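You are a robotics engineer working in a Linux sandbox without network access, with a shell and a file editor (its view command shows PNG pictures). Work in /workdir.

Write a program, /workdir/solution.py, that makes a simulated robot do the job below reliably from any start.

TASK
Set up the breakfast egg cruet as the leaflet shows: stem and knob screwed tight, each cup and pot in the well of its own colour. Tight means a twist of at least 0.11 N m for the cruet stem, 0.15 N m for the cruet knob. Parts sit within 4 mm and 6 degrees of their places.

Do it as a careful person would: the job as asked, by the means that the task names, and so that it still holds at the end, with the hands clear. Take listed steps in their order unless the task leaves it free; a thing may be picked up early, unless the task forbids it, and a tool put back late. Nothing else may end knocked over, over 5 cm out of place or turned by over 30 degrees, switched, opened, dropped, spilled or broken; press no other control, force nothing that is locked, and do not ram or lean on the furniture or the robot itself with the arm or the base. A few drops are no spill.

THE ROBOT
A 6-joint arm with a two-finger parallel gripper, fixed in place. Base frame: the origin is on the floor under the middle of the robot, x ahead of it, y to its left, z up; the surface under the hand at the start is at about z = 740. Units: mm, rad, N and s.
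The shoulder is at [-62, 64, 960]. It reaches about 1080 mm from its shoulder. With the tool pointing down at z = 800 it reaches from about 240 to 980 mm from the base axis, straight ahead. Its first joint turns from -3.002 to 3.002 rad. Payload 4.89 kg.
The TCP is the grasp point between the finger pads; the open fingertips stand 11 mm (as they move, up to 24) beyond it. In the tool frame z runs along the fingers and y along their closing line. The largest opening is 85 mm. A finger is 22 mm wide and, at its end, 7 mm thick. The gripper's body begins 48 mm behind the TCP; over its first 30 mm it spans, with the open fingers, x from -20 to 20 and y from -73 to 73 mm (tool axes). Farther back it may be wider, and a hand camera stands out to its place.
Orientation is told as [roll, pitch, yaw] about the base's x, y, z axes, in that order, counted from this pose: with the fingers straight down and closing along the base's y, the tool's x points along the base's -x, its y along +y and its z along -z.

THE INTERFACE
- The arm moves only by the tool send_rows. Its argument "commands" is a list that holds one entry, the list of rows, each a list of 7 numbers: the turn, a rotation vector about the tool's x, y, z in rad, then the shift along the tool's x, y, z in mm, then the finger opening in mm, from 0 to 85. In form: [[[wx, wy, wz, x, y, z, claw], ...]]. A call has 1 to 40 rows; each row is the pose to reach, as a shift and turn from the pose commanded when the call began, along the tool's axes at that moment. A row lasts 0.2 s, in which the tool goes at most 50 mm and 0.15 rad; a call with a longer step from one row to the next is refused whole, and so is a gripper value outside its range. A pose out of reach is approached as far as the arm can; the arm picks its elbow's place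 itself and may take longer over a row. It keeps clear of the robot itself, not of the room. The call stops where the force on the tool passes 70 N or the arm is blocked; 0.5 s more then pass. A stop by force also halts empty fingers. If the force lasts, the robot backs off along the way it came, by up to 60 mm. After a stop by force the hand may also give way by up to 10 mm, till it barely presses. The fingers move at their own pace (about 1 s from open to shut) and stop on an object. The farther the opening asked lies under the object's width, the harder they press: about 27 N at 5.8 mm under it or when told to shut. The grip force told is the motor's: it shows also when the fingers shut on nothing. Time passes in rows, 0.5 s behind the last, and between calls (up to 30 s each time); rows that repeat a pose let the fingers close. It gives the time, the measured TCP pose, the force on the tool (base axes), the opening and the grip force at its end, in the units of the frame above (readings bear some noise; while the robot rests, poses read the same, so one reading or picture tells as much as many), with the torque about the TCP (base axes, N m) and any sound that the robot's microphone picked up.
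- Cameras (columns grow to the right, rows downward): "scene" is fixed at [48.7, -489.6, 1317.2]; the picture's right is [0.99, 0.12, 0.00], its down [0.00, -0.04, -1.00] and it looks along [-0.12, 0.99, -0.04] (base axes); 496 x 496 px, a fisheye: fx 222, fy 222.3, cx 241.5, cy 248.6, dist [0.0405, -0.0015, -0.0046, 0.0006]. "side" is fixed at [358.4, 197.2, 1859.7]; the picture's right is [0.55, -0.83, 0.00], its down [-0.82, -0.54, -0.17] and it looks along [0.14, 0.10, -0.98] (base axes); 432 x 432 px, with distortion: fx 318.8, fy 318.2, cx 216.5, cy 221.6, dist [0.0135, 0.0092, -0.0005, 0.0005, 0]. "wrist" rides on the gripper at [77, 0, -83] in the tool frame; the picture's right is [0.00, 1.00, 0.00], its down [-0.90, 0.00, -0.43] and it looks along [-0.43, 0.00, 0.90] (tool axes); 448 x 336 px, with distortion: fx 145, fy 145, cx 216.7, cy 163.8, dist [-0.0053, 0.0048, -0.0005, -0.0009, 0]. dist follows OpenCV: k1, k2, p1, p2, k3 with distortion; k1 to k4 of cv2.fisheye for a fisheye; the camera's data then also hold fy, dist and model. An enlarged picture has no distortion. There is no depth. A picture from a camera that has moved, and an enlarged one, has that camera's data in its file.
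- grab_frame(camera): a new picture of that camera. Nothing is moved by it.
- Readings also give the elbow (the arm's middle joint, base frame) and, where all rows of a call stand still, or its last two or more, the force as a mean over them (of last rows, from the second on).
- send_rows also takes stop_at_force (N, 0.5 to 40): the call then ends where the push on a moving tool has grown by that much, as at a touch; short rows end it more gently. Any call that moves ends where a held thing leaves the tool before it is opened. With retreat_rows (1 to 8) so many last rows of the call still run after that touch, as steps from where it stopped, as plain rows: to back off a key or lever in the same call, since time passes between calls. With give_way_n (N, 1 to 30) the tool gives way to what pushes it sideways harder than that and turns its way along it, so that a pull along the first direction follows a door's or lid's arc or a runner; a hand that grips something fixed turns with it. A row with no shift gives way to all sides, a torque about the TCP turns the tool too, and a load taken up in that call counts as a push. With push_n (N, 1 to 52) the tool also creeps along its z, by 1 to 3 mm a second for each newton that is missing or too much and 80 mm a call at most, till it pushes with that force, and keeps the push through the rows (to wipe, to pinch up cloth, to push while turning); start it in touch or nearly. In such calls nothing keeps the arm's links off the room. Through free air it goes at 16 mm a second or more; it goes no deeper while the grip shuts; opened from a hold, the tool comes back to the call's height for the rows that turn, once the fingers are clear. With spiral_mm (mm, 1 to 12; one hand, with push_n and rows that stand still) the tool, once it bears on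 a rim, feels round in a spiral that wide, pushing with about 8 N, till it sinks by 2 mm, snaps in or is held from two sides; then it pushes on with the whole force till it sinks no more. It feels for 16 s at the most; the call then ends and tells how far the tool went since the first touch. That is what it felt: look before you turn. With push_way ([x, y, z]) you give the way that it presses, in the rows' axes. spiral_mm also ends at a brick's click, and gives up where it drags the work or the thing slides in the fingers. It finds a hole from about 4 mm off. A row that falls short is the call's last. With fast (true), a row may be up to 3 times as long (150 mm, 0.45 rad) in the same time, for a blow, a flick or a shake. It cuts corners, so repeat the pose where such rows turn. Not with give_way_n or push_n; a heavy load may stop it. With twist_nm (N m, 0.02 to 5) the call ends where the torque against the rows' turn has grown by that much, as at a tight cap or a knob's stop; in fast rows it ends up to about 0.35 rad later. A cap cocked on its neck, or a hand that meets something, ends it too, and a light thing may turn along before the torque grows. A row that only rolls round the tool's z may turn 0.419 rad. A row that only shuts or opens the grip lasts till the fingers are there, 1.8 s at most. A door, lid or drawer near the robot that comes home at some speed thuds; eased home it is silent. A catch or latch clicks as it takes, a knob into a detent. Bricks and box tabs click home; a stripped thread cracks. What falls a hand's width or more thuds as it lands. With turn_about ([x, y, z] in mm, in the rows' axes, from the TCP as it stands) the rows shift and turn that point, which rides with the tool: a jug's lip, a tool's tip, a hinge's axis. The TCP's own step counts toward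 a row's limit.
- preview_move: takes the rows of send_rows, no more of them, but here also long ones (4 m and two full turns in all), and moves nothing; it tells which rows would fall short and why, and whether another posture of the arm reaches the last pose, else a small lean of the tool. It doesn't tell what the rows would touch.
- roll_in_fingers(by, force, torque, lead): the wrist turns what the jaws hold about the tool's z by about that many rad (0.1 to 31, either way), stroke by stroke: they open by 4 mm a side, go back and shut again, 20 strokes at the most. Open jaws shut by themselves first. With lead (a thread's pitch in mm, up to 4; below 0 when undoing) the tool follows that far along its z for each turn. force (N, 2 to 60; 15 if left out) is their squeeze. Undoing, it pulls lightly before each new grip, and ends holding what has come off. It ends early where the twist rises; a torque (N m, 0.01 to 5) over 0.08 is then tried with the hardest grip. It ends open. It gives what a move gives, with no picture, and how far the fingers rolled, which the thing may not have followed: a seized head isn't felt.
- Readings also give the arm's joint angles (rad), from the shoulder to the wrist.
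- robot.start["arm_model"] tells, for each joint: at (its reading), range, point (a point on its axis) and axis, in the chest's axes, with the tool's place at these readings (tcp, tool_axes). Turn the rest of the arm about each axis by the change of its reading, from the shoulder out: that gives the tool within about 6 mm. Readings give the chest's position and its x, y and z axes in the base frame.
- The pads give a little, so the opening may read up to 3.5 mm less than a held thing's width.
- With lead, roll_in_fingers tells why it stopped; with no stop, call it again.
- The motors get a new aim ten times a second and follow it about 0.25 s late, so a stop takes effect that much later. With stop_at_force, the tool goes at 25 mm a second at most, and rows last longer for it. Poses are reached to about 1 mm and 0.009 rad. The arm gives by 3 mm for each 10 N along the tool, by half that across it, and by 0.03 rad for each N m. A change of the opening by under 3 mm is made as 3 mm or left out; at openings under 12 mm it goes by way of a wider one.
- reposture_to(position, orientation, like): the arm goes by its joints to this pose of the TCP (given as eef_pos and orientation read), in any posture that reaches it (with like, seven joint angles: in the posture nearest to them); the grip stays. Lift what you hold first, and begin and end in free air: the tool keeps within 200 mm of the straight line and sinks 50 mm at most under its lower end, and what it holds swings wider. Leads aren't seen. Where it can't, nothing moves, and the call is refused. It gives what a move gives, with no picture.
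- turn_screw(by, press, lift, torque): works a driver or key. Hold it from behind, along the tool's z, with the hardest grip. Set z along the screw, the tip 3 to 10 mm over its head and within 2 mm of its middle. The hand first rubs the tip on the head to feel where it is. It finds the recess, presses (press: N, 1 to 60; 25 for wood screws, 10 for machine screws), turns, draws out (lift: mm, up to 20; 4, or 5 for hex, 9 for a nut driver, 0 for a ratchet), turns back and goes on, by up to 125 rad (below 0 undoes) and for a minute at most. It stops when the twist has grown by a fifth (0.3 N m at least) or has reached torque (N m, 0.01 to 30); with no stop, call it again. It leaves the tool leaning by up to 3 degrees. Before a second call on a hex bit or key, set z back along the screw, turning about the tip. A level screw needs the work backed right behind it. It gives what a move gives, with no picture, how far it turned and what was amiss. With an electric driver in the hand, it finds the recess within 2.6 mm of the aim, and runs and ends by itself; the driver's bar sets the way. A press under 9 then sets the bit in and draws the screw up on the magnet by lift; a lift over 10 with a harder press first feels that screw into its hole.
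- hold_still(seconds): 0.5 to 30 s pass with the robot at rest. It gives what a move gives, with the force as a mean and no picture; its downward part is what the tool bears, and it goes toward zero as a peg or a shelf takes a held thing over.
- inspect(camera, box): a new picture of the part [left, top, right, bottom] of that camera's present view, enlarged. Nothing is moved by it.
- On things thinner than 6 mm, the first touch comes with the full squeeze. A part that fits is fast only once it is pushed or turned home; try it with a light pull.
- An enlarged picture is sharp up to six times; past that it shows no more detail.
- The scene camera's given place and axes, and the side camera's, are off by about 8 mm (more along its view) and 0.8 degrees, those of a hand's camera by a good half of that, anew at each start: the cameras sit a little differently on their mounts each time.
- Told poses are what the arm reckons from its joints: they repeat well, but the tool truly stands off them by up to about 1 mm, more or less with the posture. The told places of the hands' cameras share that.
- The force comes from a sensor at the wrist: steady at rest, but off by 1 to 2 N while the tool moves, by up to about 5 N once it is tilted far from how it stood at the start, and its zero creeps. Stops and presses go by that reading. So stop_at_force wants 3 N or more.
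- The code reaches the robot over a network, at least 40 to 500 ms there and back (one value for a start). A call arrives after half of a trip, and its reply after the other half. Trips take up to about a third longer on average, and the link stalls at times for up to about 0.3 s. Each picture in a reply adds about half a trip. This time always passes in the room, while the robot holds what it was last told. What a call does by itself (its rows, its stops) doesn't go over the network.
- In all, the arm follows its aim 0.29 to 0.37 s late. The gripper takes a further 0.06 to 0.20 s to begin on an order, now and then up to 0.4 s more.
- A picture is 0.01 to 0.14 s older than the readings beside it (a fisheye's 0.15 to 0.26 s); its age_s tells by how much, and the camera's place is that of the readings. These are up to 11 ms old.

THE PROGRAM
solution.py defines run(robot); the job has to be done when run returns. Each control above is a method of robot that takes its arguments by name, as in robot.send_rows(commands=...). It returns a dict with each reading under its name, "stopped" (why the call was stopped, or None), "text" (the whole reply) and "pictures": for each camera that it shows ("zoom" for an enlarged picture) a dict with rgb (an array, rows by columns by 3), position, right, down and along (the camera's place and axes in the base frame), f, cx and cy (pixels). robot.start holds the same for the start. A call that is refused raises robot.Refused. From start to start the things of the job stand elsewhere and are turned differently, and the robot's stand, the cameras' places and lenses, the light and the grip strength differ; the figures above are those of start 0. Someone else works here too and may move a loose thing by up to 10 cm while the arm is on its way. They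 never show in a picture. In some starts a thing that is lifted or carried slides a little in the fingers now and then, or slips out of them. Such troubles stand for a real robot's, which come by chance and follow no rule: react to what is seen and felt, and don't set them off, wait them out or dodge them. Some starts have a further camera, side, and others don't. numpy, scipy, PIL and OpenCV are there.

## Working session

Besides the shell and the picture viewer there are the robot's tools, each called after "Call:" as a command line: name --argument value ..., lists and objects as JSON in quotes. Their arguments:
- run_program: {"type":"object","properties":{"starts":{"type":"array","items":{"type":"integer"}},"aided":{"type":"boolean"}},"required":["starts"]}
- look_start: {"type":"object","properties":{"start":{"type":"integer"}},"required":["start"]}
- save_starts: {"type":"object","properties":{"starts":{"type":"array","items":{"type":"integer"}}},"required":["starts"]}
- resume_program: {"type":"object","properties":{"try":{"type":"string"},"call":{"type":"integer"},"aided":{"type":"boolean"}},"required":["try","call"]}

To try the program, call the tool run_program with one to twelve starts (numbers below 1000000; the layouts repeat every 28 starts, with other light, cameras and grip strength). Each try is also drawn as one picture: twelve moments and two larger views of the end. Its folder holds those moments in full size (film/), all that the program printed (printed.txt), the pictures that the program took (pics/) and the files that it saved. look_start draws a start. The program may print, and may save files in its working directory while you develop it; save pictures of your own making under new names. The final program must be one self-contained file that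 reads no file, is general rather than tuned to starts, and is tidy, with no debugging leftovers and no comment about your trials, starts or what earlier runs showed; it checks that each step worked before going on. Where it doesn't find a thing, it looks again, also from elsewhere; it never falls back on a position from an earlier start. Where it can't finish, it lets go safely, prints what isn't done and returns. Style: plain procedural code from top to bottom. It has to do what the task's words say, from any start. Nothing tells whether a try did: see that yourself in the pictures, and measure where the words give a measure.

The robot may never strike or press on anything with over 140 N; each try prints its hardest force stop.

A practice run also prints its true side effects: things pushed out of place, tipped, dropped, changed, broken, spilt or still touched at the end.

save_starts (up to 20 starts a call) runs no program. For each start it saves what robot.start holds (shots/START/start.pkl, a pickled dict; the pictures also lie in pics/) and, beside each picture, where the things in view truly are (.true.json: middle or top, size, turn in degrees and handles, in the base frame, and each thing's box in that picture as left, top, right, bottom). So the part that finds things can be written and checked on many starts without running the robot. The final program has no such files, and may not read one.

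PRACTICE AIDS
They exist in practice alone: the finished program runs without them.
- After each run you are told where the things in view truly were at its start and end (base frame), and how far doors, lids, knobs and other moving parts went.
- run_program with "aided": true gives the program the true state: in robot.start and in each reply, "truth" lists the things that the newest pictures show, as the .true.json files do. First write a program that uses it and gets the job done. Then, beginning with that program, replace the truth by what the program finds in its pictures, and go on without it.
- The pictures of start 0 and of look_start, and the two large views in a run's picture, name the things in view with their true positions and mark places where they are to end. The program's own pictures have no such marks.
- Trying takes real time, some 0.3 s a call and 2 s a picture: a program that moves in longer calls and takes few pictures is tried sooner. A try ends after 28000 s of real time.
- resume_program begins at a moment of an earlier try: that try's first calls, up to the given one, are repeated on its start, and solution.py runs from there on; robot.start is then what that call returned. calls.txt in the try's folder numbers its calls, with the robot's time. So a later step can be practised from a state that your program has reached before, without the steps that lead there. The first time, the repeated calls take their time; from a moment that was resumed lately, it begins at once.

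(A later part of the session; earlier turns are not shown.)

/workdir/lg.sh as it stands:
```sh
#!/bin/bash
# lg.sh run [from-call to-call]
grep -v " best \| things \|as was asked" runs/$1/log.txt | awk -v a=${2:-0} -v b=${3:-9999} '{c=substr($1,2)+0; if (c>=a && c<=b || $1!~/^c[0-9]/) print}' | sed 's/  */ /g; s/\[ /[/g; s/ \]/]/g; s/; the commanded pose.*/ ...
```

```bash
cd /workdir && cat src/e_task.py
```

```text
# ---------------------------------------------------------------- where parts belong
# A berth names a kind of part, the thing that it rests on (support), its place on that (seat), its tilt there,
# and the two heights of SEATS. Each part carries its own final berth.

def assign_seats(job):
    stem, ring = job.parts[:2]
    cups = [part for part in job.parts if part.kind == "cup"]
    for part in job.parts:
        (part.entry, part.rest), part.tilt = SEATS[part.kind], 0.0
        if part.kind == "stem":
            part.support, part.seat = job.base, (0, 0, DECK)
        elif part.kind == "ring":
            part.support, part.seat = stem, (0, 0, 90)
        elif part.kind == "knob":
            part.support, part.seat = ring, (0, 0, 20)
        elif part.kind in ("cup", "pot"):
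            part.support, part.seat = job.base, (*job.wells[part.colour], WELL_FLOOR)
        elif part.kind == "egg":
            part.support, part.seat = cups.pop(), (0, 0, 26.5)
        else:
            part.support, part.seat = ring, None


def assign_holes(job):
    """Shares out the ring's holes so that the hand can bring each spoon to its own."""
    spoons, seats = job.parts[-4:], [(*hole, -62) for hole in RING_HOLES]
    merit = np.zeros((4, 4))
    for (i, spoon), (k, seat) in product(enumerate(spoons), enumerate(seats)):
        spoon.seat = seat
        merit[i, k] = max(-99, rate_grips(job, spoon)[1].max())
    for spoon, k in zip(spoons, max(permutations(range(4)), key=lambda order: merit[range(4), order].sum())):
        spoon.seat = seats[k]


def site_of(job, berth):
    """A part as it stands in the berth: square with the base, a spoon with its hollow side outward."""
    place, axes = on(berth.support, *berth.seat), job.base.axes
    if berth.kind == "spoon":
        quarters = np.round(bearing((place - berth.support.place) @ axes) / (np.pi / 2))
        axes = turn((quarters + 1) * np.pi / 2 * UP) @ axes
    return thing_at(berth.kind, place, axes)


def spare_berth(job):
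    """Where the held part can wait: in its hole of the rack or on an empty spot, lying if the hand cannot right it."""
    part, lean = job.held, upright_lean(job)
    tilt = np.sign(lean) * FALLEN[part.kind] * (abs(lean) > LEANS.max() + 0.03)
    if part.kind == "spoon" and not tilt:
        entry, rest = SEATS[part.grip]
        return Record(kind="spoon", support=job.rack, seat=part.home, tilt=0.0, entry=entry, rest=rest)
    hull = cv2.convexHull(job.footprints)
    places = table_places(job.base.place, 400, 15)
    places = places[[cv2.pointPolygonTest(hull, tuple(place[:2]), False) > 0 for place in places]]
    merit = np.minimum(room_at(places, others(job, part)), 120) - 0.02 * span(places, job.pose[:3])
    spot = thing_at("table", places[np.argmax(merit - np.maximum(np.abs(span(places, SHOULDER) - 620) - 170, 0))])
    return Record(kind=part.kind, support=spot, seat=(0, 0, foot_height(part.kind, tilt)), tilt=tilt, entry=8, rest=0)


def title(part):
    return f"{part.colour} {part.kind}" if part.kind in ("cup", "pot") else part.kind


# ---------------------------------------------------------------- planning grips

def round_yaws(site, first, step):
    """Yaws all round from the first, wound so that the wrist can take them at the site."""
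    middle = bearing(site.place - SHOULDER) - np.arcsin(min(1.0, 134 / span(site.place, SHOULDER)))
    return middle + wrap(first + np.arange(0, YAWS, step) * 2 * np.pi / YAWS - middle)


def grips_at(site, grip):
    """The poses, by lean and yaw, that hold a part at the site; for a tilted one the first yaw is that of its tilt."""
    height, width = GRIPS[grip]
    yaw, lean = np.meshgrid(round_yaws(site, bearing(site.axes[:, 2 if tilt_of(site) > UPRIGHT else 1]), 1), LEANS)
    poses = np.dstack([np.zeros(yaw.shape + (3,)), yaw, lean])
    pad = np.dstack([np.clip(20 * lean, -7, 7) * site.axes[2, 2], 0 * lean, 0 * lean + fingertip(width) - 5])
    return shifted(poses, on(site, 0, 0, height) - (tool_axes(poses) @ pad[..., None])[..., 0])


def merits(job, poses, opening, spare, lift):
    """How good the poses are to come to and to rise from: mostly the room (mm) round the hand."""
    flat = poses.reshape(-1, 5)
    stops = [flat, backed(flat, 35), backed(flat, 75), shifted(flat, lift * UP)]
    possible = np.all([posture(stop).possible for stop in stops], axis=0)
    room = np.min([clearance(job, stop[possible], opening, spare) for stop in stops], axis=0)
    merit = np.full(len(flat), -np.inf)
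    merit[possible] = np.minimum(room, 9) + 5 * np.minimum(room - 2, 0)
    merit -= np.maximum(7 * flat[:, 4], -12 * flat[:, 4]) + 0.2 * np.abs(posture(flat).wound)
    return merit.reshape(poses.shape[:-1])


def lift_of(part):
    """How far a part has to rise to be clear of what it stands on or in."""
    return part.entry + 15 if part.place[2] > TABLE + 6 else 25


def opening_for(part):
    """The opening to come over a part with; a fallen one often lies close beside something."""
    return GRIPS[part.grip][1] + (11.0 if part.fallen else 18.0)


def rate_grips(job, part):
    """The poses to take the part in, and how good each is for taking it and for what is to follow."""
    width, grips = GRIPS[part.grip][1], grips_at(part, part.grip)
    rise = np.zeros(grips.shape[:2])
    if part.fallen or part.kind == "egg":
        rise = np.clip(2.8 - clearance(job, grips.reshape(-1, 5), width, [part]), 0, 8).reshape(rise.shape)
    grips = shifted(grips, rise[..., None] * UP)
    merit = merits(job, grips, opening_for(part), [part], lift_of(part)) - 0.5 * rise
    for failed in part.failed:
        merit -= 5 * (np.abs(wrap(grips[..., 3] - failed[3], np.pi)) < 0.4) * (span(grips, failed) < 40)
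    if part.fallen:
        ways = heading(np.arange(YAWS) * 2 * np.pi / YAWS)
        righted = np.abs(LEANS[:, None] + tilt_of(part) * ways[:, 0])
        merit += 12 * (righted <= LEANS.max()) + 4 * (np.pi / 2 - righted)
        merit[:, np.abs(np.sin(tilt_of(part)) * ways[:, 1]) > 0.12] = -np.inf
        return grips.reshape(-1, 5), merit.ravel()
    if part.kind == "spoon":
        merit[:, np.arange(YAWS) % (YAWS // 2) != YAWS // 4] = -np.inf
        merit[LEANS < 0] -= 6
    merit[np.abs(LEANS) > MOST_LEAN.get(part.kind, 1)] -= 4
    if part.kind not in THREADED:
        step = YAW_STEPS.get(part.kind, 1)
        spare = [part] + [part.support] * (part.kind == "egg")
        later = merits(job, shifted(grips_at(site_of(job, part), part.grip), part.rest * UP), width + 10, spare, part.entry + HOVER)
        merit += np.tile(later.reshape(len(LEANS), -1, step).max(1), YAWS // step)
    return grips.reshape(-1, 5), merit.ravel()


def best_pose(job, poses, merit, stay):
    """The pose of most merit; once the hand is there, small gains are not worth a turn."""
    best = np.argmax(merit - stay * np.minimum(1.5, 20 * np.abs(poses[:, 3:] - job.pose[3:]).sum(1)))
    note("best", merit[best], poses[best])
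    if merit[best] < -25:
        raise Stuck("the hand has no room there")
    return poses[best]


def upright_lean(job):
    """The hand's lean at which the held part stands upright."""
    return np.arctan2(-job.hold.axes[0, 2], -job.hold.axes[2, 2])


def carrying_poses(job, place, yaws, lean):
    """The poses, one for each yaw, that have the held part's foot at the place."""
    poses = np.c_[np.zeros((len(yaws), 3)), yaws, np.full(len(yaws), lean)]
    return shifted(poses, place - tool_axes(poses) @ job.hold.place)


def plan_seating(job, berth, stay):
    """The best pose that has the held part in the berth."""
    part, site, lean = job.held, site_of(job, berth), upright_lean(job) - berth.tilt
    if berth is part and part.kind in YAW_STEPS:
        twist = bearing(tool_axes(np.r_[0, 0, 0, 0, lean]) @ job.hold.axes[:, 0])
        yaws = round_yaws(site, bearing(site.axes[:, 0]) - twist, YAW_STEPS[part.kind])
    else:
        yaws = round_yaws(site, job.pose[3], 1)
    poses = carrying_poses(job, site.place, yaws, lean)
    if berth.tilt:
        poses[:, :2] = site.place[:2]
    spare = [berth.support] * (part.kind == "egg")
    merit = merits(job, shifted(poses, berth.rest * UP), GRIPS[part.grip][1] + 10, spare, berth.entry + HOVER)
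    if berth is part and part.kind in THREADED:
        merit -= 2 * posture(poses).wound
    return best_pose(job, poses, merit, stay)


# ---------------------------------------------------------------- looking closely

def portrait(job, part, margin):
    """An enlarged picture of a part."""
    radii, heights = np.array(PROFILES[part.kind]).T
    return close_up(job, [part.place, on(part, 0, 0, 116 if part.kind == "spoon" else heights.max())], radii.max() + margin)


def stations(job, place, back, height):
    """Takes the hand to three sides of a place in turn: so far back from it, and at least so high."""
    for yaw in bearing(place - SHOULDER) + np.array([1.6, 0, -1.9]):
        poses = np.array([within_reach(np.r_[(place - back * heading(yaw))[:2], height + rise, yaw, 0], inward)
                          for rise, inward in ((0, 0), (30, 0), (60, 30), (110, 70), (200, 150))])
        travel(job, poses[np.minimum(clearance(job, poses, 40, loaded=True), 30).argmax()])
        if not job.held and job.opening < 85:
            set_opening(job, 85)
        yield


def fit_holes(job, view, ring, width):
    """The ring, turned by up to the width and shifted so that its four holes and its rim lie on the edges."""
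    holes = search([view], "holes", ring.place[None], [ring.axes @ spin for spin in yaws(-width, width + 0.01, 0.02)], 1.5)
    return refine([view], holes, [1, 1, 0.3, 0, 0, 0.04], others(job, job.parts[1]), reach=2.0)


def confirm(job, part):
    """Looks at a part before it is taken and takes over its exact place; False if it is not there."""
    if part.stand is job.rack:
        check_board(job, job.rack)
        return True
    view = portrait(job, part, 14)
    found = search([view], part.kind, grid(part.place, 9, 1), [part.axes], 1.5)
    found = refine([view], found, [2, 2, 0.3, 0, 0, 0.03 * part.fallen], others(job, part))
    found.tint = colour_of([view], found)
    note("confirm", title(part), found, found.place - part.place, found.tint, view=view, thing=found)
    if found.score < 0.35:
        part.lost = True
        return False
    part.place, part.axes = found.place, fit_holes(job, view, found, 0.78).axes if part.kind == "ring" else found.axes
    if part.kind in ("cup", "pot") and not part.fallen:
        rivals = [other for other in job.parts if other.kind == part.kind and not other.done and not other.fallen]
        owner = max(rivals, key=lambda other: likeness(found, other) + 0.01 * (other is part))
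        part.place, part.lost, owner.place, owner.lost = owner.place, owner.lost, part.place, part.lost
    return not part.lost


def hand_frame(job):
    """The tool's axes as they would be without its lean."""
    return tool_axes(np.r_[0, 0, 0, job.pose[3], 0])


def take_hold(job, part, seen):
    job.held, part.place, part.axes, part.stand = part, seen.place, seen.axes, None
    job.hold = Record(place=(seen.place - job.pose[:3]) @ job.axes, axes=job.axes.T @ seen.axes)


def check_hold(job):
    """Measures whether the held part has slid down between the pads, and how a spoon hangs."""
    part, frame = job.held, hand_frame(job)
    if part.grip == "spoon" and job.pose[4] < -0.04:
        return  # The camera looks along the spoon, whose bowl then hides its handle.
    view = portrait(job, part, 16)
    spread = np.array([1, 1, 0, 0.015, 0.02, 0] if part.kind == "spoon" else [0, 0.3, 0, 0, 0, 0])
    fits = [refine([view], part, spread, frame=frame, reach=2.5)]
    for slide in range(0, 25, 3):
        lower_down = thing_at(part.kind, part.place - slide * UP, part.axes)
        fits.append(refine([view], lower_down, spread + [0, 0, 1.5, 0, 0, 0], frame=frame, reach=2.5))
        fits[-1].score -= 0.06 + 0.003 * slide
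    found = max(fits, key=lambda fit: fit.score)
    note("hold", title(part), job.gap, *[f"{f.score:.2f} {np.round((f.place - part.place) @ frame, 1)}" for f in (fits[0], max(fits[1:], key=lambda fit: fit.score))], "SLID" * (found is not fits[0]), view=view, thing=found)
    take_hold(job, part, found)


def move_along(job, thing, seen):
    """Takes over a thing's newly seen place, for it and for all that stands on it."""
    spin = seen.axes @ thing.axes.T
    for part in job.parts:
        if part.stand is thing:
            move_along(job, part, thing_at(part.kind, seen.place + spin @ (part.place - thing.place), spin @ part.axes))
    thing.place, thing.axes = seen.place, seen.axes


def check_board(job, board):
    """Measures where the base or the rack is now, and searches for it if it has been moved."""
    view = look(job, (40, 0, 400, 270))
    found = refine([view], board, [1.5, 1.5, 0, 0, 0, 0.01], others(job))
    note("board", found, found.place - board.place, view=view, thing=found)
    if found.score < 0.45:
        views = [close_up(job, [board.place], 280) for _ in stations(job, board.place, -30, 1100)]
        yaw = bearing(board.axes[:, 0])
        found = find_board(views, board.kind, grid(board.place, 160, 8), yaws(yaw - 1.5, yaw + 1.5, 0.08), 3)
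        note("board searched", found, found.place - board.place, view=views[1], thing=found)
        if found.score < 0.35:
            raise Stuck(f"the {board.kind} was not found")
    move_along(job, board, found)


def check_berth(job, berth):
    """Measures where the thing that a berth lies on is now."""
    support = berth.support
    if support.kind == "table":
        return
    if support is job.rack or berth.kind not in ("egg", "spoon"):
        check_board(job, job.rack if support is job.rack else job.base)
        return
    view = portrait(job, support, 6)
    if support.kind == "ring":
        narrow, wide = [fit_holes(job, view, support, width) for width in (0.06, 0.78)]
        found = wide if wide.score > narrow.score + 0.1 else narrow
    else:
        found = refine([view], support, [1.5, 1.5, 0.2, 0, 0, 0], others(job, support))
    note("support", title(support), found, found.place - support.place, view=view, thing=found)
    if found.score < 0.3:
        raise Stuck(f"the {title(support)} is not where it was")
    move_along(job, support, found)


def in_seat(job, part, seen):
    return np.linalg.norm(middle_of(seen) - middle_of(site_of(job, part))) < 4.5 and tilt_of(seen) < UPRIGHT


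def shows_seated(job, part, views):
    """Whether the views show the part in its seat; of a spoon only the head can be seen there."""
    site = site_of(job, part)
    site.kind = "head" if part.kind == "spoon" else part.kind
    found = refine(views, site, [1.5, 1.5, 1.5, 0.03, 0.03, 0], others(job, part))
    note("seated" if len(views) == 1 else "reviewed", title(part), found, found.place - site.place, np.degrees(tilt_of(found)), view=views[-1], thing=found)
    found.kind = part.kind
    return found.score > CLEARLY[part.kind] and in_seat(job, part, found)


def count_seated(job, part):
    site = site_of(job, part)
    part.place, part.axes, part.stand, part.done, part.lost = site.place, site.axes, part.support, True, False


def review(job):
    """Looks at the cruet from three sides; a loose part that no longer shows in its seat counts as lost."""
    views = {part: [] for part in job.parts if part.done or part.fixed}
    for _ in stations(job, job.base.place, 60, 1000):
        check_board(job, job.base)
        for part in views:
            views[part].append(portrait(job, part, 12))
    for part in views:
        part.done = shows_seated(job, part, views[part])
    for part in views:
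        part.lost = not part.done and not part.fixed
    job.handled = False


# ---------------------------------------------------------------- finding a lost part

def likely_poses(job, views, part, centre, radius):
    """Poses of a part round a place on the table: standing, fallen or askew in its seat; the likeliest first."""
    places = grid(centre, radius, 4)
    among = places[room_at(places, others(job, part)) < 10]
    places = np.vstack([places, among + DECK * UP] + [among + 2 * DECK * UP] * (part.kind == "egg"))
    guesses = [guess for tilt in (0, FALLEN[part.kind]) for guess in guess_poses(views, part.kind, places, tilt)]
    site = site_of(job, part)
    if span(site.place, centre) < radius:
        askew = [(turn(0.3 * way), 2) for way in heading(np.arange(6) * np.pi / 3)]
        for spin, rise in [(LEVEL, 0), (LEVEL, 8), (LEVEL, 16)] + askew:
            foot = middle_of(site) + spin @ (site.place - middle_of(site)) + rise * UP
            guesses.append(thing_at(part.kind, foot, spin @ site.axes))
    return sorted((fit_freely(job, views, part, guess) for guess in guesses), key=lambda found: -found.score)


def haunts(job, part):
    """Spots where a lost part may be: where it was last, then whatever looks like it, ever farther from there."""
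    tried = [np.r_[middle_of(part)[:2], TABLE]]
    yield tried[0]
    tiles = table_places(job.base.place, 640, 280)
    for centre in [tried[0], *sorted(tiles[room_at(tiles, [job.leaflet]) > 0], key=lambda tile: span(tile, tried[0]))]:
        views = [close_up(job, [centre], 200) for _ in stations(job, centre, -30, 1010)]
        offers = likely_poses(job, views, part, centre, 200)
        note("wide", title(part), centre, *[(round(float(f.score), 2), middle_of(f).round()) for f in offers[:3]], view=views[1], thing=offers[0])
        for found in offers[:4]:
            if found.score > 0.3 and span(np.array(tried), middle_of(found)).min() > 30:
                tried.append(np.r_[middle_of(found)[:2], TABLE])
                yield tried[-1]


def relocate(job, part):
    """Finds a lost part and takes over its pose; it may turn out to be in its seat."""
    best, clear, part.stand = thing_at(part.kind, part.place), max(0.43, CLEARLY[part.kind]), None
    for count, spot in enumerate(haunts(job, part)):
        views = [close_up(job, [spot, spot + 130 * UP], 80) for _ in stations(job, spot, 50, 915)]
        if part.kind not in THREADED and span(spot, site_of(job, part).place) < 50 and shows_seated(job, part, views):
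            count_seated(job, part)
            return
        found = likely_poses(job, views, part, spot, 60)[0]
        note("close", title(part), found, np.degrees(tilt_of(found)), view=views[0], thing=found)
        note("close2", title(part), view=views[1], thing=found)
        note("close3", title(part), view=views[2], thing=found)
        best = max(best, found, key=lambda fit: fit.score)
        if best.score > clear + max(0.0, 0.12 - 0.05 * count):
            break
    if best.score < clear:
        raise Stuck("it was not found")
    if in_seat(job, part, best) and part.kind not in THREADED:
        count_seated(job, part)
        return
    part.fallen = tilt_of(best) > (0.4 if part.kind == "spoon" else UPRIGHT)
    part.grip = "handle" if part.fallen and part.kind == "spoon" else part.kind
    part.place, part.axes, part.lost = best.place, best.axes, False
    if not part.fallen:
        height = GRIPS[part.grip][0]
        part.place, part.axes = on(best, 0, 0, height) - height * UP, upright(best.axes)
        for level in TABLE + np.array([0, WELL_FLOOR, DECK]):
            if abs(part.place[2] - level) < 3.5:
                part.place[2] = level


# ---------------------------------------------------------------- picking and placing

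def near(job, pose, shift, angle):
    return np.linalg.norm(job.pose[:3] - pose[:3]) < shift and np.abs(job.pose[3:] - pose[3:]).max() < angle


def withdraw(job):
    follow(job, [*line(job.pose, backed(job.pose, 75)), backed(job.pose, 75), backed(job.pose, 75)])


def let_go(job):
    opening, job.held = min(85, max(job.gap, GRIPS[job.held.grip][1]) + 10), None
    set_opening(job, opening)
    withdraw(job)


def approach(job, part):
    """Brings the open hand over the part and finds it there; returns the pose to take it in, or None."""
    grip = best_pose(job, *rate_grips(job, part), False)
    for _ in range(4):
        job.opening = opening_for(part)
        travel(job, backed(grip, 75))
        if not confirm(job, part):
            break
        grip = best_pose(job, *rate_grips(job, part), True)
        if near(job, backed(grip, 75), 15, 0.2):
            return grip
    return None


def pick(job, part):
    """Takes the part and lifts it clear; False if it has to be tried again."""
    grip, racked = approach(job, part), part.stand is job.rack
    if grip is None:
        return False
    job.handled = True
    follow(job, [*line(job.pose, backed(grip, 45)), backed(grip, 45)])
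    settle(job, backed(grip, 45))
    touched = feel(job, grip, 5.0)
    if touched and not near(job, grip, 3, 0.1):
        note("touched on the way", title(part), job.pose - grip, job.stopped)
        part.failed.append(grip)
        withdraw(job)
        return False
    settle(job, shifted(job.pose, UP) if touched else grip)
    set_opening(job, 0)
    off_centre = job.axes[:, 1] * ((on(part, 0, 0, GRIPS[part.grip][0]) - job.pose[:3]) @ job.axes[:, 1])
    take_hold(job, part, thing_at(part.kind, part.place - off_centre, part.axes))
    note("closed", title(part), job.gap, job.pose - grip, job.force, touched)
    fits = abs(job.gap - GRIPS[part.grip][1]) < 3
    if fits and part.kind != "spoon" and not part.fallen:
        view = portrait(job, part, 10)
        found = refine([view], part, [1.5, 0.2, 0, 0, 0, 0], frame=hand_frame(job), reach=3.5)
        note("taken", title(part), found, (found.place - part.place) @ hand_frame(job), view=view, thing=found)
        take_hold(job, part, found)
    grip = job.pose
    if not fits or feel(job, shifted(grip, lift_of(part) * UP), 5.0, 12.0) and "force" in str(job.stopped):
        note("BAD GRIP", title(part), job.gap, job.stopped)
        settle(job, grip)
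        part.lost, part.failed = True, part.failed + [grip]
        let_go(job)
    elif not holding(job) and racked:
        rack_spoon(job, part)
    return job.held is not None


def lower(job, pose, berth):
    """Lowers the held part until it touches or is down; returns how high over the pose it then is."""
    hangs = berth.kind == "spoon" and not berth.tilt
    axis, entry, rest = job.held.axes[:, 2] if hangs else UP, berth.entry, berth.rest
    if not feel(job, shifted(pose, (entry + 7) * UP), 4.0):
        settle(job, shifted(pose, (entry + 7) * UP))
        marks = [(entry - 3, 1.3), (rest + 3, 4.0)] * (entry > rest + 10) + [(rest if hangs else rest - 10, 1.3)]
        for height, step in marks:
            if feel(job, shifted(pose, entry * UP + (height - entry) * axis), step):
                break
    return job.pose[2] - pose[2]


def bring(job, berth):
    """Carries the held part into a berth; True once it rests there."""
    pose, misses = plan_seating(job, berth, False), 0
    for _ in range(12):
        travel(job, shifted(pose, (berth.entry + HOVER) * UP))
        if holding(job):
            check_hold(job)
            check_berth(job, berth)
        if not holding(job):
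            return False
        pose = plan_seating(job, berth, True)
        if not near(job, shifted(pose, (job.pose[2] - pose[2]) * UP), 6, 0.06):
            continue
        if misses > 1:
            pose = shifted(pose, 0.9 * np.sqrt(misses) * heading(2.4 * misses))
        height = lower(job, pose, berth)
        note("lowered", title(job.held), height, job.pose - pose, job.force, job.gap)
        if not holding(job):
            return False
        if height < max(berth.rest + min(4, (berth.entry - berth.rest) / 2), berth.entry - 25) or berth.support.kind == "table":
            if berth.support.kind == "cup":
                follow(job, [shifted(job.pose, 2.5 * UP)] * 2)  # Else the fingers drag the cup's rim as they open.
            return True
        misses += 1
        follow(job, line(job.pose, shifted(job.pose, (pose[2] + berth.entry + HOVER - job.pose[2]) * UP), 10.0))
    return False


def put_down(job):
    """Frees the hand: the held part is set aside or, failing that, let down where it is."""
    part, berth = job.held, spare_berth(job)
    try:
        placed = bring(job, berth)
    except Stuck:
        placed = False
    if not holding(job):
        return
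    if not placed:
        feel(job, shifted(job.pose, (TABLE - part.place[2]) * UP), 4.0)
    let_go(job)
    if placed and berth.support is job.rack:
        rack_spoon(job, part)
    elif placed and not part.fallen:
        part.place, part.axes = berth.support.place, upright(part.axes)
    else:
        part.lost = True


# ---------------------------------------------------------------- screwing

def start_thread(job):
    """Gives the held part most of a turn under a light push; True if its thread then holds against a light pull."""
    angles = np.linspace(0, 2.9 - posture(job.pose).wound, 45)
    poses = carrying_poses(job, job.held.place, job.pose[3] - angles, job.pose[4])
    follow(job, shifted(poses, -(0.8 + angles[:, None] / (2 * np.pi)) * UP))
    note("turned", job.force, job.pose, job.stopped)
    start = job.pose
    read(job, job.robot.hold_still(seconds=0.5))
    caught = feel(job, shifted(start, 5 * UP), 0.8) and holding(job)
    note("pulled", caught, job.force, job.pose - start)
    settle(job, start if caught else shifted(start, 20 * UP))
    return caught


def tighten(job, part):
    """Turns the part with the full grip until it resists with its twist; False if it did not within a stroke."""
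    if posture(job.pose).wound > 1.2:
        follow(job, line(job.pose, job.pose + [0, 0, 0, 2, 0]))
    set_opening(job, 0)
    rows = [[0.0, 0.0, 0.03 * k, 0.0, 0.0, 0.0, 0.0] for k in range(1, 41)]
    read(job, job.robot.send_rows(commands=[rows], twist_nm=TWIST))
    note("tighten", title(part), job.force, job.gap, job.stopped)
    tight = "torque" in str(job.stopped) and abs(job.gap - GRIPS[part.grip][1]) < 4
    set_opening(job, GRIPS[part.grip][1] + 10)
    return tight


def screw(job, part):
    """Screws the held part, which rests on its stud, home and tight; False if its thread does not catch."""
    if not start_thread(job):
        return False
    job.held, part.slack, part.fixed, part.support.fixed = None, True, True, True
    slid = job.pose[2] - grips_at(site_of(job, part), part.grip)[0, 0, 2] - 4
    if slid > 3:
        set_opening(job, GRIPS[part.grip][1] + 10)
        settle(job, shifted(job.pose, -slid * UP))
    for _ in range(4):
        read(job, job.robot.roll_in_fingers(by=31, force=15, torque=0.06, lead=1.0))
        note("rolled", title(part), job.pose, job.force, job.stopped)
        if job.stopped:
            break
    job.opening, firm = GRIPS[part.grip][1] + 10.0, 0
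    for _ in range(10):
        firm = firm + 1 if tighten(job, part) else 0
        if firm == 2:
            part.slack = False
            break
    withdraw(job)
    return True


# ---------------------------------------------------------------- the job

def install(job, part):
    """Makes one attempt to put a part into its seat, from wherever it is."""
    if part.seat is None:
        assign_holes(job)
    if part.lost:
        relocate(job, part)
    if part.done or not pick(job, part):
        return
    fit_to_seat = not part.fallen and abs(upright_lean(job)) <= MOST_LEAN.get(part.kind, 1)
    if not fit_to_seat or not bring(job, part) or part.kind in THREADED and not screw(job, part):
        return
    if job.held:
        let_go(job)
    if part.fixed or shows_seated(job, part, [portrait(job, site_of(job, part), 12)]):
        count_seated(job, part)
    else:
        part.lost = True


def next_part(job):
    """The first part in the leaflet's order that is still to do and has something to rest on."""
    for part in job.parts:
        supported = part.support is job.base or part.support.done or part.support.fixed
        if supported and not part.done and not part.fixed and part.tries < TRIES:
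            return part
    return None


def assemble(job):
    """Installs part after part; the cruet is looked over after any trouble and at the end."""
    while part := next_part(job):
        part.tries += 1
        troubled = False
        try:
            install(job, part)
        except (Stuck, job.robot.Refused) as trouble:
            print(f"Trouble with the {title(part)}: {trouble}.")
            note("STUCK", title(part), trouble)
            part.tries, troubled = part.tries + 2, True
        if holding(job):
            put_down(job)
        if job.handled and (troubled or not next_part(job)):
            review(job)


def new_job(robot):
    job = Record(robot=robot, parts=[], things=[], wells={}, held=None, handled=False, opening=85.0,
                 aim=thing_at("aim", SHOULDER), correction=np.zeros(6))
    for kind, colour in PARTS:
        job.parts.append(Record(kind=kind, colour=colour, grip=kind, place=SHOULDER, axes=LEVEL, score=0.0, stand=None, lost=True,
                                fallen=False, done=False, fixed=False, slack=False, tries=0, failed=[]))
    read(job, robot.start)
    job.lens = lens_of(job, robot.start["pictures"]["wrist"])
    return job


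def run(robot):
    job = new_job(robot)
    try:
        survey(job)
        note("things", *job.things)
        assign_seats(job)
        assemble(job)
        travel(job, within_reach(np.r_[job.pose[:2], 1100, job.pose[3], 0], 150))
    except (Stuck, robot.Refused) as trouble:
        print(f"Stopped: {trouble}.")
        note("STOPPED", trouble)
    missing = [title(part) + " not tight" * part.slack for part in job.parts if part.slack or not part.done]
    print("Not done: " + ", ".join(missing) + "." if missing else "The cruet is set up.")
```

```bash
cd /workdir && for s in 69 60 72; do echo == $s; ./lg.sh 022_start$s | grep -v "hold \|board\|confirm" | cut -c1-260; done
```

```text
== 69
c21 t40 base <base [498.7 -47.1 740] yaw 116.8 s 0.93> 0.09 [0.1 -1.57 3.6 0 0 0] 
c49 t113 SQUEEZE 43 (43.1, 0.0) 43.10 0.00 
c52 t118 SQUEEZE 42 (42.3, 0.2) 42.30 0.00 
c55 t122 SQUEEZE 41 (42.0, 1.4) 42.00 1.70 
c58 t127 SQUEEZE 40 (41.7, 5.9) 41.70 5.80 
c61 t132 SQUEEZE 39 (41.7, 7.5) 41.70 7.20 
c64 t136 SQUEEZE 38 (41.7, 11.0) 41.70 11.10 
c67 t141 SQUEEZE 37 (41.7, 15.6) 41.70 15.40 
c70 t146 SQUEEZE 41 (42.0, 0.8) 42.00 1.30 
c73 t150 SQUEEZE 40 (41.7, 5.8) 41.70 5.90 
c84 t169 closed stem 21.60 [-0.22 -0.09 -0.23 0 0] [0 -0.1 0.6] False 
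c85 t169 taken stem <stem [596.7 -474.1 739.9] yaw 0.0 s 0.70> [-0.16 -0.09 0] #3 
c88 t180 !! send_rows stopped in row 16: the held thing left the tool
c89 t181 LOST stem 5.60 [499.3 -47 886.7 2.48 0] 
Traceback (most recent call last):
 File "solution.py", line 1631, in run
 _run(_Proxy(robot))
 ~~~~^^^^^^^^^^^^^^^
 File "solution.py", line 1542, in run
 assemble(job)
 ~~~~~~~~^^^^^
 File "solution.py", line 1677, in assemble
 _probe(job, job.parts[0], offsets)
 ~~~~~~^^^^^^^^^^^^^^^^^^^^^^^^^^^^
 File "solution.py", line 1649, in _probe
 check_hold(job)
 ~~~~~~~~~~^^^^^
 File "solution.py", line 1144, in check_hold
 if part.grip == "spoon" and job.pose[4] < -0.04:
 ^^^^^^^^^
AttributeError: 'NoneType' object has no attribute 'grip'

c89 t181 end; real seconds 555.09 cpu 47.86 
== 60
c21 t41 base <base [504.7 275.8 740] yaw 36.9 s 0.92> 0.20 [3.35 4.72 0.39 -0.01 0.01 0.01] 
c48 t111 SQUEEZE 43 (43.2, 0.1) 43.20 0.00 
c51 t115 SQUEEZE 42 (42.4, 0.6) 42.40 0.50 
c53 t119 !! send_rows stopped in row 2: the held thing left the tool
c54 t120 SQUEEZE 41 (42.4, 4.6) 42.40 3.80 
c57 t125 SQUEEZE 40 (42.4, 6.7) 42.40 6.40 
c60 t130 SQUEEZE 39 (42.0, 9.5) 42.00 9.40 
c63 t134 SQUEEZE 38 (42.0, 14.1) 42.00 13.80 
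c66 t139 SQUEEZE 37 (42.0, 18.2) 42.00 17.30 
c69 t144 SQUEEZE 41 (42.4, 3.7) 42.40 3.60 
c72 t148 SQUEEZE 40 (42.4, 6.5) 42.40 5.90 
c79 t162 closed stem 21.60 [0.06 -0.48 0.06 0 0] [0.2 -0.2 0.5] False 
c80 t162 taken stem <stem [784.6 87.7 739.9] yaw 0.0 s 0.67> [0.05 0 0] #3 
c87 t179 lowered stem (0, 0) 3.92 [0.43 -0.2 3.92 0 0] [-0.5 -0.7 0.5] [-0.35 0.18 0] 
c88 t183 !! send_rows stopped in row 2: it sank and bears again, or is held from two sides
c88 t183 SPIRAL stem [0.63 0.2 3.92 0 0] [2 1.3 0] stopped in row 2: it sank and bears again, or is held from two sides
c94 t192 lowered stem (1, 0) 4.02 [0.68 0.03 4.02 0 0] [-0.1 -0.5 0.4] [0.27 -0.02 0] 
c95 t196 !! send_rows stopped in row 2: it sank and bears again, or is held from two sides
c95 t196 SPIRAL stem [0.18 1.03 4.02 0 0] [-0.1 -0.3 0.3] stopped in row 2: it sank and bears again, or is held from two sides
c103 t207 lowered stem (-1, 0) 4.02 [-0.42 0.49 4.02 0 0] [0.3 -0.3 -0.2] [-0.5 -0.46 0] 
c104 t212 !! send_rows stopped in row 2: it sank and bears again, or is held from two sides
c104 t212 SPIRAL stem [-0.52 -0.31 3.92 0 0] [-0.2 -2.9 0.7] stopped in row 2: it sank and bears again, or is held from two sides
stopped in row 2: it sank and bears again, or is held from two sides
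c112 t222 lowered stem (0, 1) 10.32 [0.63 0.67 10.32 0 0.01] [0.5 -0.4 -0.8] [-0.53 0.29 0] 
c113 t227 !! send_rows stopped in row 2: it sank and bears again, or is held from two sides
c113 t227 SPIRAL stem [-0.27 1.47 4.02 0 0.01] [-1.4 2.2 0.3] stopped in row 2: it sank and bears again, or is held from two sides
stopped in row 2: it sank and bears again, or is held from two sides
c125 t247 STOPPED the base was not found 
c125 t247 end; real seconds 894.52 cpu 51.68 
== 72
c22 t44 base <base [551.1 320.2 740] yaw 37.0 s 0.92> 0.18 [2.85 0.1 -1.44 0 0 0] 
c50 t118 SQUEEZE 43 (43.2, 0.0) 43.20 0.10 
c53 t123 SQUEEZE 42 (42.4, 0.2) 42.40 0.60 
c56 t129 SQUEEZE 41 (42.4, 2.5) 42.40 3.30 
c59 t134 SQUEEZE 40 (42.4, 4.1) 42.40 4.80 
c62 t138 SQUEEZE 39 (42.4, 6.1) 42.40 6.20 
c65 t143 SQUEEZE 38 (42.4, 8.9) 42.40 9.20 
c68 t148 SQUEEZE 37 (42.0, 11.2) 42.00 11.20 
c71 t153 SQUEEZE 41 (42.4, 2.3) 42.40 2.40 
c74 t158 SQUEEZE 40 (42.4, 3.7) 42.40 3.50 
c81 t172 closed stem 21.60 [0.66 0.22 -0.23 0 0] [0.4 -0.5 0.4] False 
c82 t172 taken stem <stem [872.6 100.2 739.9] yaw 0.0 s 0.54> [0.03 0 0] #3 
c89 t190 lowered stem (0, 0) 4.11 [-0.51 -0.1 4.11 0 0] [0.6 0.2 0.7] [0.43 0.09 0] 
c90 t194 !! send_rows stopped in row 2: it sank and bears again, or is held from two sides
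c90 t194 SPIRAL stem [-0.61 -0.2 4.11 0 0] [0.1 0.2 0.4] stopped in row 2: it sank and bears again, or is held from two sides
c98 t205 lowered stem (1, 0) 4.01 [1.29 -0.45 4.01 0 0] [-0.2 -0.4 0.3] [-0.19 0.39 0] 
c99 t214 !! send_rows stopped in row 2: it sank and bears again, or is held from two sides
c99 t214 SPIRAL stem [-1.51 -0.55 3.81 0.01 0] [-0.4 3.8 0] stopped in row 2: it sank and bears again, or is held from two sides
stopped in row 2: it sank and bears again, or is held from two sides
c105 t223 lowered stem (-1, 0) 4.57 [-1.12 0.2 4.57 0 0] [0.4 -0.3 1] [0.13 -0.15 0] 
c106 t227 !! send_rows stopped in row 2: it sank and bears again, or is held from two sides
c106 t227 SPIRAL stem [-1.12 -0.3 4.57 0 -0.01] [1.1 0.9 0.3] stopped in row 2: it sank and bears again, or is held from two sides
c112 t237 lowered stem (0, 1) 4.57 [0.14 0.42 4.57 0 0] [0.2 -0.6 0.5] [-0.12 0.48 0] 
c113 t241 !! send_rows stopped in row 2: it sank and bears again, or is held from two sides
c113 t241 SPIRAL stem [-0.16 -0.58 4.67 0 -0.01] [0.2 0.2 1] stopped in row 2: it sank and bears again, or is held from two sides
c119 t251 lowered stem (0, -1) 4.67 [0.55 -0.52 4.67 0 -0.01] [0 0.2 1.1] [-0.46 -0.41 0] 
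c120 t254 !! send_rows stopped in row 2: it sank and bears again, or is held from two sides
c120 t254 SPIRAL stem [0.35 -0.92 4.67 0 0] [0.3 -0.1 0.9] stopped in row 2: it sank and bears again, or is held from two sides
c128 t265 lowered stem (1.5, 1.0) 12.47 [2.6 1.12 12.47 0 0] [0.5 -0.5 0.5] [-0.94 -0.11 0] 
c129 t270 !! send_rows stopped in row 2: it sank and bears again, or is held from two sides
c129 t270 SPIRAL stem [1.6 -0.08 4.47 0 0.01] [0.4 -0.5 0.6] stopped in row 2: it sank and bears again, or is held from two sides
c141 t290 STOPPED the base was not found 
c141 t290 end; real seconds 1047.30 cpu 52.86 
```

```bash
cd /workdir && cat src/b_vision.py
```

```text
# ---------------------------------------------------------------- geometry

def unit(v):
    return v / np.maximum(np.linalg.norm(v, axis=-1, keepdims=True), 1e-9)


def turn(rotvec):
    return Rotation.from_rotvec(rotvec).as_matrix()


def heading(angle):
    return np.stack([np.cos(angle), np.sin(angle), np.zeros_like(angle, dtype=float)], -1)


def bearing(v):
    return np.arctan2(v[..., 1], v[..., 0])


def wrap(angle, period=2 * np.pi):
    return (angle + period / 2) % period - period / 2


def span(a, b):
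    """Horizontal distance."""
    return np.linalg.norm((a - b)[..., :2], axis=-1)


def thing_at(kind, place, axes=LEVEL):
    return Record(kind=kind, place=np.array(place, float), axes=axes, score=0.0, lost=False)


def others(job, *spared):
    """The things whose places are known, without the spared ones."""
    return [thing for thing in job.things if thing not in spared and not thing.lost]


def on(thing, x, y, z):
    """A point of the thing's own frame."""
    return thing.place + thing.axes @ np.array([x, y, z], float)


def middle_of(part):
    return on(part, 0, 0, PROFILES[part.kind][-1][1] / 2)


def tilt_of(part):
    return np.arccos(min(1.0, part.axes[2, 2]))


def upright(axes):
    return turn(bearing(axes[:, 0]) * UP)


def foot_height(kind, tilt):
    """How high the middle of its foot is when a part rests on a level top at this tilt."""
    radii, heights = np.array(PROFILES[kind]).T
    return (radii * abs(np.sin(tilt)) - heights * np.cos(tilt)).max()


def grid(centre, radius, step):
    """Level points round a centre."""
    ticks = np.arange(-(radius // step), radius // step + 1) * step
    x, y = [m.ravel() for m in np.meshgrid(ticks, ticks)]
    return centre + np.column_stack([x, y, 0 * x])[np.hypot(x, y) <= radius]


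# ---------------------------------------------------------------- outlines
# An outline is an array of rows (point, tangent) in a thing's own frame.

def circle(centre, radius, spacing):
    out = heading(np.linspace(0, 2 * np.pi, max(12, int(2 * np.pi * radius / spacing)), endpoint=False))
    return np.hstack([np.asarray(centre, float) + radius * out, np.cross(UP, out)])


def polygon(corners, spacing):
    corners = np.array(corners, float)
    runs = np.roll(corners, -1, 0) - corners
    ends = np.cumsum(np.linalg.norm(runs, axis=1))
    marks = np.arange(spacing / 2, ends[-1], spacing)
    side = np.searchsorted(ends, marks)
    tangents = unit(runs[side])
    return np.hstack([corners[side] + runs[side] - (ends[side] - marks)[:, None] * tangents, tangents])


def slab(half_x, half_y, corner, height, spacing):
    """The top edge of a board with round corners."""
    out = heading(np.add.outer(np.arange(4) * np.pi / 2, np.linspace(0.01, 1.56, 7)).ravel())
    return polygon(np.sign(out) * [half_x - corner, half_y - corner, 0] + corner * out + height * UP, spacing)


def hidden_by(profile, points, eye):
    """Which points a body of revolution, standing at the origin, hides from the eye."""
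    radii, heights = np.array(profile[1:-1], float).T
    trail = points[:, None] + unit(eye - points)[:, None] * np.geomspace(1.5, 150, 40)[:, None]
    room = np.interp(trail[..., 2], heights + 1e-3 * np.arange(len(heights)), radii, left=-1, right=-1)
    return (np.hypot(trail[..., 0], trail[..., 1]) < room - 0.35).any(1)


def revolved(profile, eye, spacing):
    """The silhouette and the creases of a body of revolution that stands at the origin."""
    corners = np.array(profile, float)
    runs = np.diff(corners, axis=0)
    normals = unit(runs[:, ::-1] * [1, -1])
    distance = max(np.hypot(eye[0], eye[1]), 1e-6)
    rows = []
    for start, run, (nr, nz) in zip(corners, runs, normals):
        cosine = (nr * start[0] + nz * (start[1] - eye[2])) / (nr * distance) if nr > 1e-6 else 2
        if abs(cosine) < 1:
            count = max(1, int(np.linalg.norm(run) / spacing))
            along = start + (np.arange(count)[:, None] + 0.5) / count * run
            for out in heading(bearing(eye) + np.arccos(cosine) * np.array([1, -1])):
                tangent = np.tile(unit(run[0] * out + run[1] * UP), (count, 1))
                rows.append(np.hstack([along[:, :1] * out + along[:, 1:] * UP, tangent]))
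    for (radius, height), below, above in zip(corners[1:-1], normals[:-1], normals[1:]):
        ring = circle([0, 0, height], radius, spacing)
        out = np.cross(ring[:, 3:], UP)
        faces = [((eye - ring[:, :3]) * (n[0] * out + n[1] * UP)).sum(1) > 0 for n in (below, above)]
        convex = below[0] * above[1] - below[1] * above[0] > 0
        sharp = below @ above < 0.85
        rows.append(ring[(faces[0] & faces[1] & sharp) | ((faces[0] ^ faces[1]) & convex)])
    return np.vstack(rows)


def bowl(eye, spacing):
    """The rim of a spoon's bowl, which is half an ellipsoid, and the silhouette of its back."""
    middle, size = np.array([0, -2.5, 100]), np.array([11, 5, 16])
    ring = heading(np.linspace(0, 2 * np.pi, 32, endpoint=False))[:, :2]
    across = np.linalg.svd([(eye - middle) / size])[2][1:]
    back = polygon(middle + size * (ring @ across), spacing)
    return np.vstack([polygon(middle + size * (ring @ LEVEL[::2]), spacing), back[back[:, 1] > -1]])


def outline_of(kind, eye, spacing):
    """The edges of a thing that an eye at this place of the thing's frame can see."""
    wells = [circle([*at, DECK], 24.6, spacing) for at in CUP_WELLS]
    wells += [circle([*at, DECK], 22.6, spacing) for at in POT_WELLS]
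    if kind == "wells":
        return np.vstack(wells)
    if kind == "base":
        return np.vstack(wells + [slab(145, 85, 46, DECK, 2 * spacing)])
    if kind == "tray":
        dents = [circle([x, y, 18], 20, spacing) for x in (-38, 38) for y in (-38, 38)]
        return np.vstack(dents + [slab(70, 70, 16, 18, spacing)])
    if kind == "rack":
        foot = slab(105, 30, 1, 4, spacing)
        return np.vstack([slab(105, 15.5, 1, 84, spacing), foot[(foot[:, 1] * eye[1] > 0) | (abs(eye[1]) < 0.3 * eye[2])]])
    if kind == "leaflet":
        return polygon([(0, -211, 0), (0, 211, 0), (146, 211, 263), (146, -211, 263)], spacing)
    if kind == "holes":
        rows = np.vstack([circle([*at, 8], 4.6, spacing / 2) for at in RING_HOLES] + [circle([0, 0, 8], 43, spacing)])
        return rows[~hidden_by(PROFILES["ring"], rows[:, :3], eye)]
    if kind == "head":
        rows = outline_of("spoon", eye, spacing)
        return rows[rows[:, 2] > 69]
    rows = revolved(PROFILES[kind], eye, spacing)
    if kind == "cup" and eye[2] > 46:
        rows = np.vstack([rows, circle([0, 0, 46], 22.5, spacing)])
    if kind == "spoon":
        rows = np.vstack([rows, bowl(eye, spacing)])
    return rows[~hidden_by(PROFILES[kind], rows[:, :3], eye)]


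@lru_cache(maxsize=4000)
def rough_outline(kind, way):
    """About sixty outline points, as seen from a direction."""
    rows = outline_of(kind, 350 * unit(np.array(way, float)), 2.0)
    return rows[::max(1, len(rows) // (60 if kind in PROFILES else 120))].astype(np.float32)


# ---------------------------------------------------------------- pictures

def mount(view, correction):
    """Puts the view's camera at its told place, corrected by (shift, turn) in its own axes."""
    view.eye = view.told_eye + view.told_axes @ correction[:3]
    view.axes = view.told_axes @ turn(correction[3:])
    return view


def project(view, points):
    q = (points - view.eye) @ view.axes
    return q[..., :2] / np.maximum(q[..., 2:], 1.0) * view.f + view.centre


def flatten(view, points, tangents):
    """Picture places of outline points, and the outline's unit normals there."""
    uv = project(view, points)
    return uv, unit(project(view, points + 0.2 * tangents) - uv)[:, ::-1] * [1, -1]


def sample(image, uv):
    flat = uv.reshape(-1, 2).astype(np.float32)
    count = len(flat)
    flat = np.concatenate([flat, np.zeros((1024 - count % 1024, 2), np.float32)]).reshape(-1, 1024, 2)
    values = cv2.remap(image, flat, None, cv2.INTER_LINEAR)
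    return values.reshape(-1, *image.shape[2:])[:count].reshape(uv.shape[:-1] + image.shape[2:])


def shows(view, points):
    """Which points are in the picture and not behind a finger."""
    return sample(view.free, project(view, points)) > 250


def edge_map(view, blur):
    """Per pixel: (cos, sin) of twice an edge's direction, times its clearness, and 1 where the view is free."""
    image = cv2.GaussianBlur(view.rgb.astype(np.float32), (0, 0), blur)
    dx, dy = cv2.Sobel(image, -1, 1, 0) / 8, cv2.Sobel(image, -1, 0, 1) / 8
    xx, xy, yy = (dx * dx).sum(2), (dx * dy).sum(2), (dy * dy).sum(2)
    level = xx + yy + 20 * np.percentile(xx + yy, 25) + (0.015 * image.mean() / blur) ** 2 * 3
    free = (view.free > 250).astype(np.float32)
    return np.dstack([(xx - yy) / level * free, 2 * xy / level * free, free])


def match(view, edges, kind, places, axes):
    """For each place: how well the thing's outline lies on edges (-1 to 1), and the share of it in view."""
    scores, shares = np.zeros(len(places)), np.zeros(len(places))
    ways = np.rint(unit(view.eye - places) @ axes * 5).astype(int)
    codes = (ways + 5) @ [121, 11, 1]
    size = np.array(view.free.shape[::-1]) / 2
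    codes[(np.abs(project(view, places) - size) > size * (1.2 if kind in PROFILES else 2)).any(1)] = -1
    for code in np.unique(codes[codes >= 0]):
        group = np.flatnonzero(codes == code)
        rows = rough_outline(kind, tuple(ways[group[0]]))
        points, tangents = rows[:, :3] @ axes.T, rows[:, 3:] @ axes.T
        nx, ny = flatten(view, places[group].mean(0) + points, tangents)[1].T.astype(np.float32)
        q = ((places[group] - view.eye) @ view.axes).astype(np.float32)[:, None] + (points @ view.axes).astype(np.float32)
        found = sample(edges, q[..., :2] * (view.f / np.maximum(q[..., 2:], 1.0)) + view.centre.astype(np.float32))
        seen = found[..., 2].sum(1)
        scores[group] = (found[..., 0] @ (nx * nx - ny * ny) + found[..., 1] @ (2 * nx * ny)) / np.maximum(seen, 1)
        shares[group] = seen / len(rows)
    return scores, shares


def visible_outline(view, thing, others):
    """Points and tangents of the thing's outline that neither the fingers nor other parts hide."""
    eye = (view.eye - thing.place) @ thing.axes
    rows = outline_of(thing.kind, eye, max(1.0, 3 * np.linalg.norm(eye) / view.f))
    points, tangents = thing.place + rows[:, :3] @ thing.axes.T, rows[:, 3:] @ thing.axes.T
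    keep = shows(view, points)
    for other in others:
        if other.kind in PROFILES and 0 < np.linalg.norm(other.place - thing.place) < 250:
            local, eye = (points - other.place) @ other.axes, (view.eye - other.place) @ other.axes
            keep &= ~hidden_by([(r + 1, h) for r, h in PROFILES[other.kind]], local, eye)
    return points[keep], tangents[keep]


def nearest_edges(view, uv, normals, reach):
    """Signed distance (pixels) along each normal to the best edge nearby, and that edge's weight."""
    image = cv2.GaussianBlur(view.rgb.astype(np.float32), (0, 0), 0.9)
    steps = np.arange(-np.ceil(reach) - 2, np.ceil(reach) + 2.1, 0.25)
    along = normals[:, ::-1] * [1, -1]
    lines = sum(sample(image, (uv + k * along)[:, None] + steps[:, None] * normals[:, None]) for k in (-1, 0, 1)) / 3
    slopes, steps = np.linalg.norm(lines[:, 4:] - lines[:, :-4], axis=2), steps[2:-2]
    peaks = (slopes >= np.roll(slopes, 1, 1)) & (slopes >= np.roll(slopes, -1, 1)) & (np.abs(steps) <= reach)
    merit = peaks * np.sqrt(slopes) * np.exp(-(steps / reach) ** 2)
    best = merit.argmax(1)
    top = slopes[np.arange(len(uv)), best] * (merit.max(1) > 0)
    crest = np.clip(slopes - 0.7 * top[:, None], 0, None) * (np.abs(steps - steps[best, None]) < 1.3)
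    return crest @ steps / (crest.sum(1) + 1e-9), top ** 2 / (top ** 2 + (0.04 * image.mean() + 1) ** 2)


def refine(views, thing, spread, others=(), frame=LEVEL, reach=3.0):
    """A copy of the thing, moved so that its outline lies on the edges; its score is the share that does.

    The spread is the room to move: shifts along the frame's axes, then turns about them.
    """
    thing = Record(**vars(thing))
    spread, moved = np.array(spread, float), np.zeros(6)
    for shrink in (1.0, 0.7, 0.5, 0.35, 0.25):
        slopes, offsets, weights, widths = [], [], [], []
        for view in views:
            points, tangents = visible_outline(view, thing, others)
            if len(points) < 8:
                continue
            uv, normals = flatten(view, points, tangents)
            pixels = max(2.0, shrink * reach * view.f / np.linalg.norm(thing.place - view.eye))
            offset, weight = nearest_edges(view, uv, normals, pixels)
            motions = list(frame.T) + [np.cross(axis, points - thing.place) for axis in frame.T]
            slopes.append(np.column_stack([((project(view, points + 1e-3 * m) - uv) * normals).sum(1) * 1e3
                                           for m in motions]) * spread)
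            offsets.append(offset)
            weights.append(weight)
            widths.append(np.full(len(uv), pixels / 3))
        if not slopes:
            thing.score = 0.0
            return thing
        slopes, offsets, weights, widths = map(np.concatenate, (slopes, offsets, weights, widths))
        step = np.zeros(6)
        for _ in range(6):
            trust = weights / (1 + ((offsets - slopes @ step) / widths) ** 2) ** 2 * 0.3
            step = np.linalg.solve(slopes.T * trust @ slopes + np.eye(6), slopes.T * trust @ offsets - moved)
        moved += step
        thing.place = thing.place + frame @ (step * spread)[:3]
        thing.axes = turn(frame @ (step * spread)[3:]) @ thing.axes
    thing.score = np.mean(weights * (np.abs(offsets - slopes @ step) < 1.2))
    return thing
```

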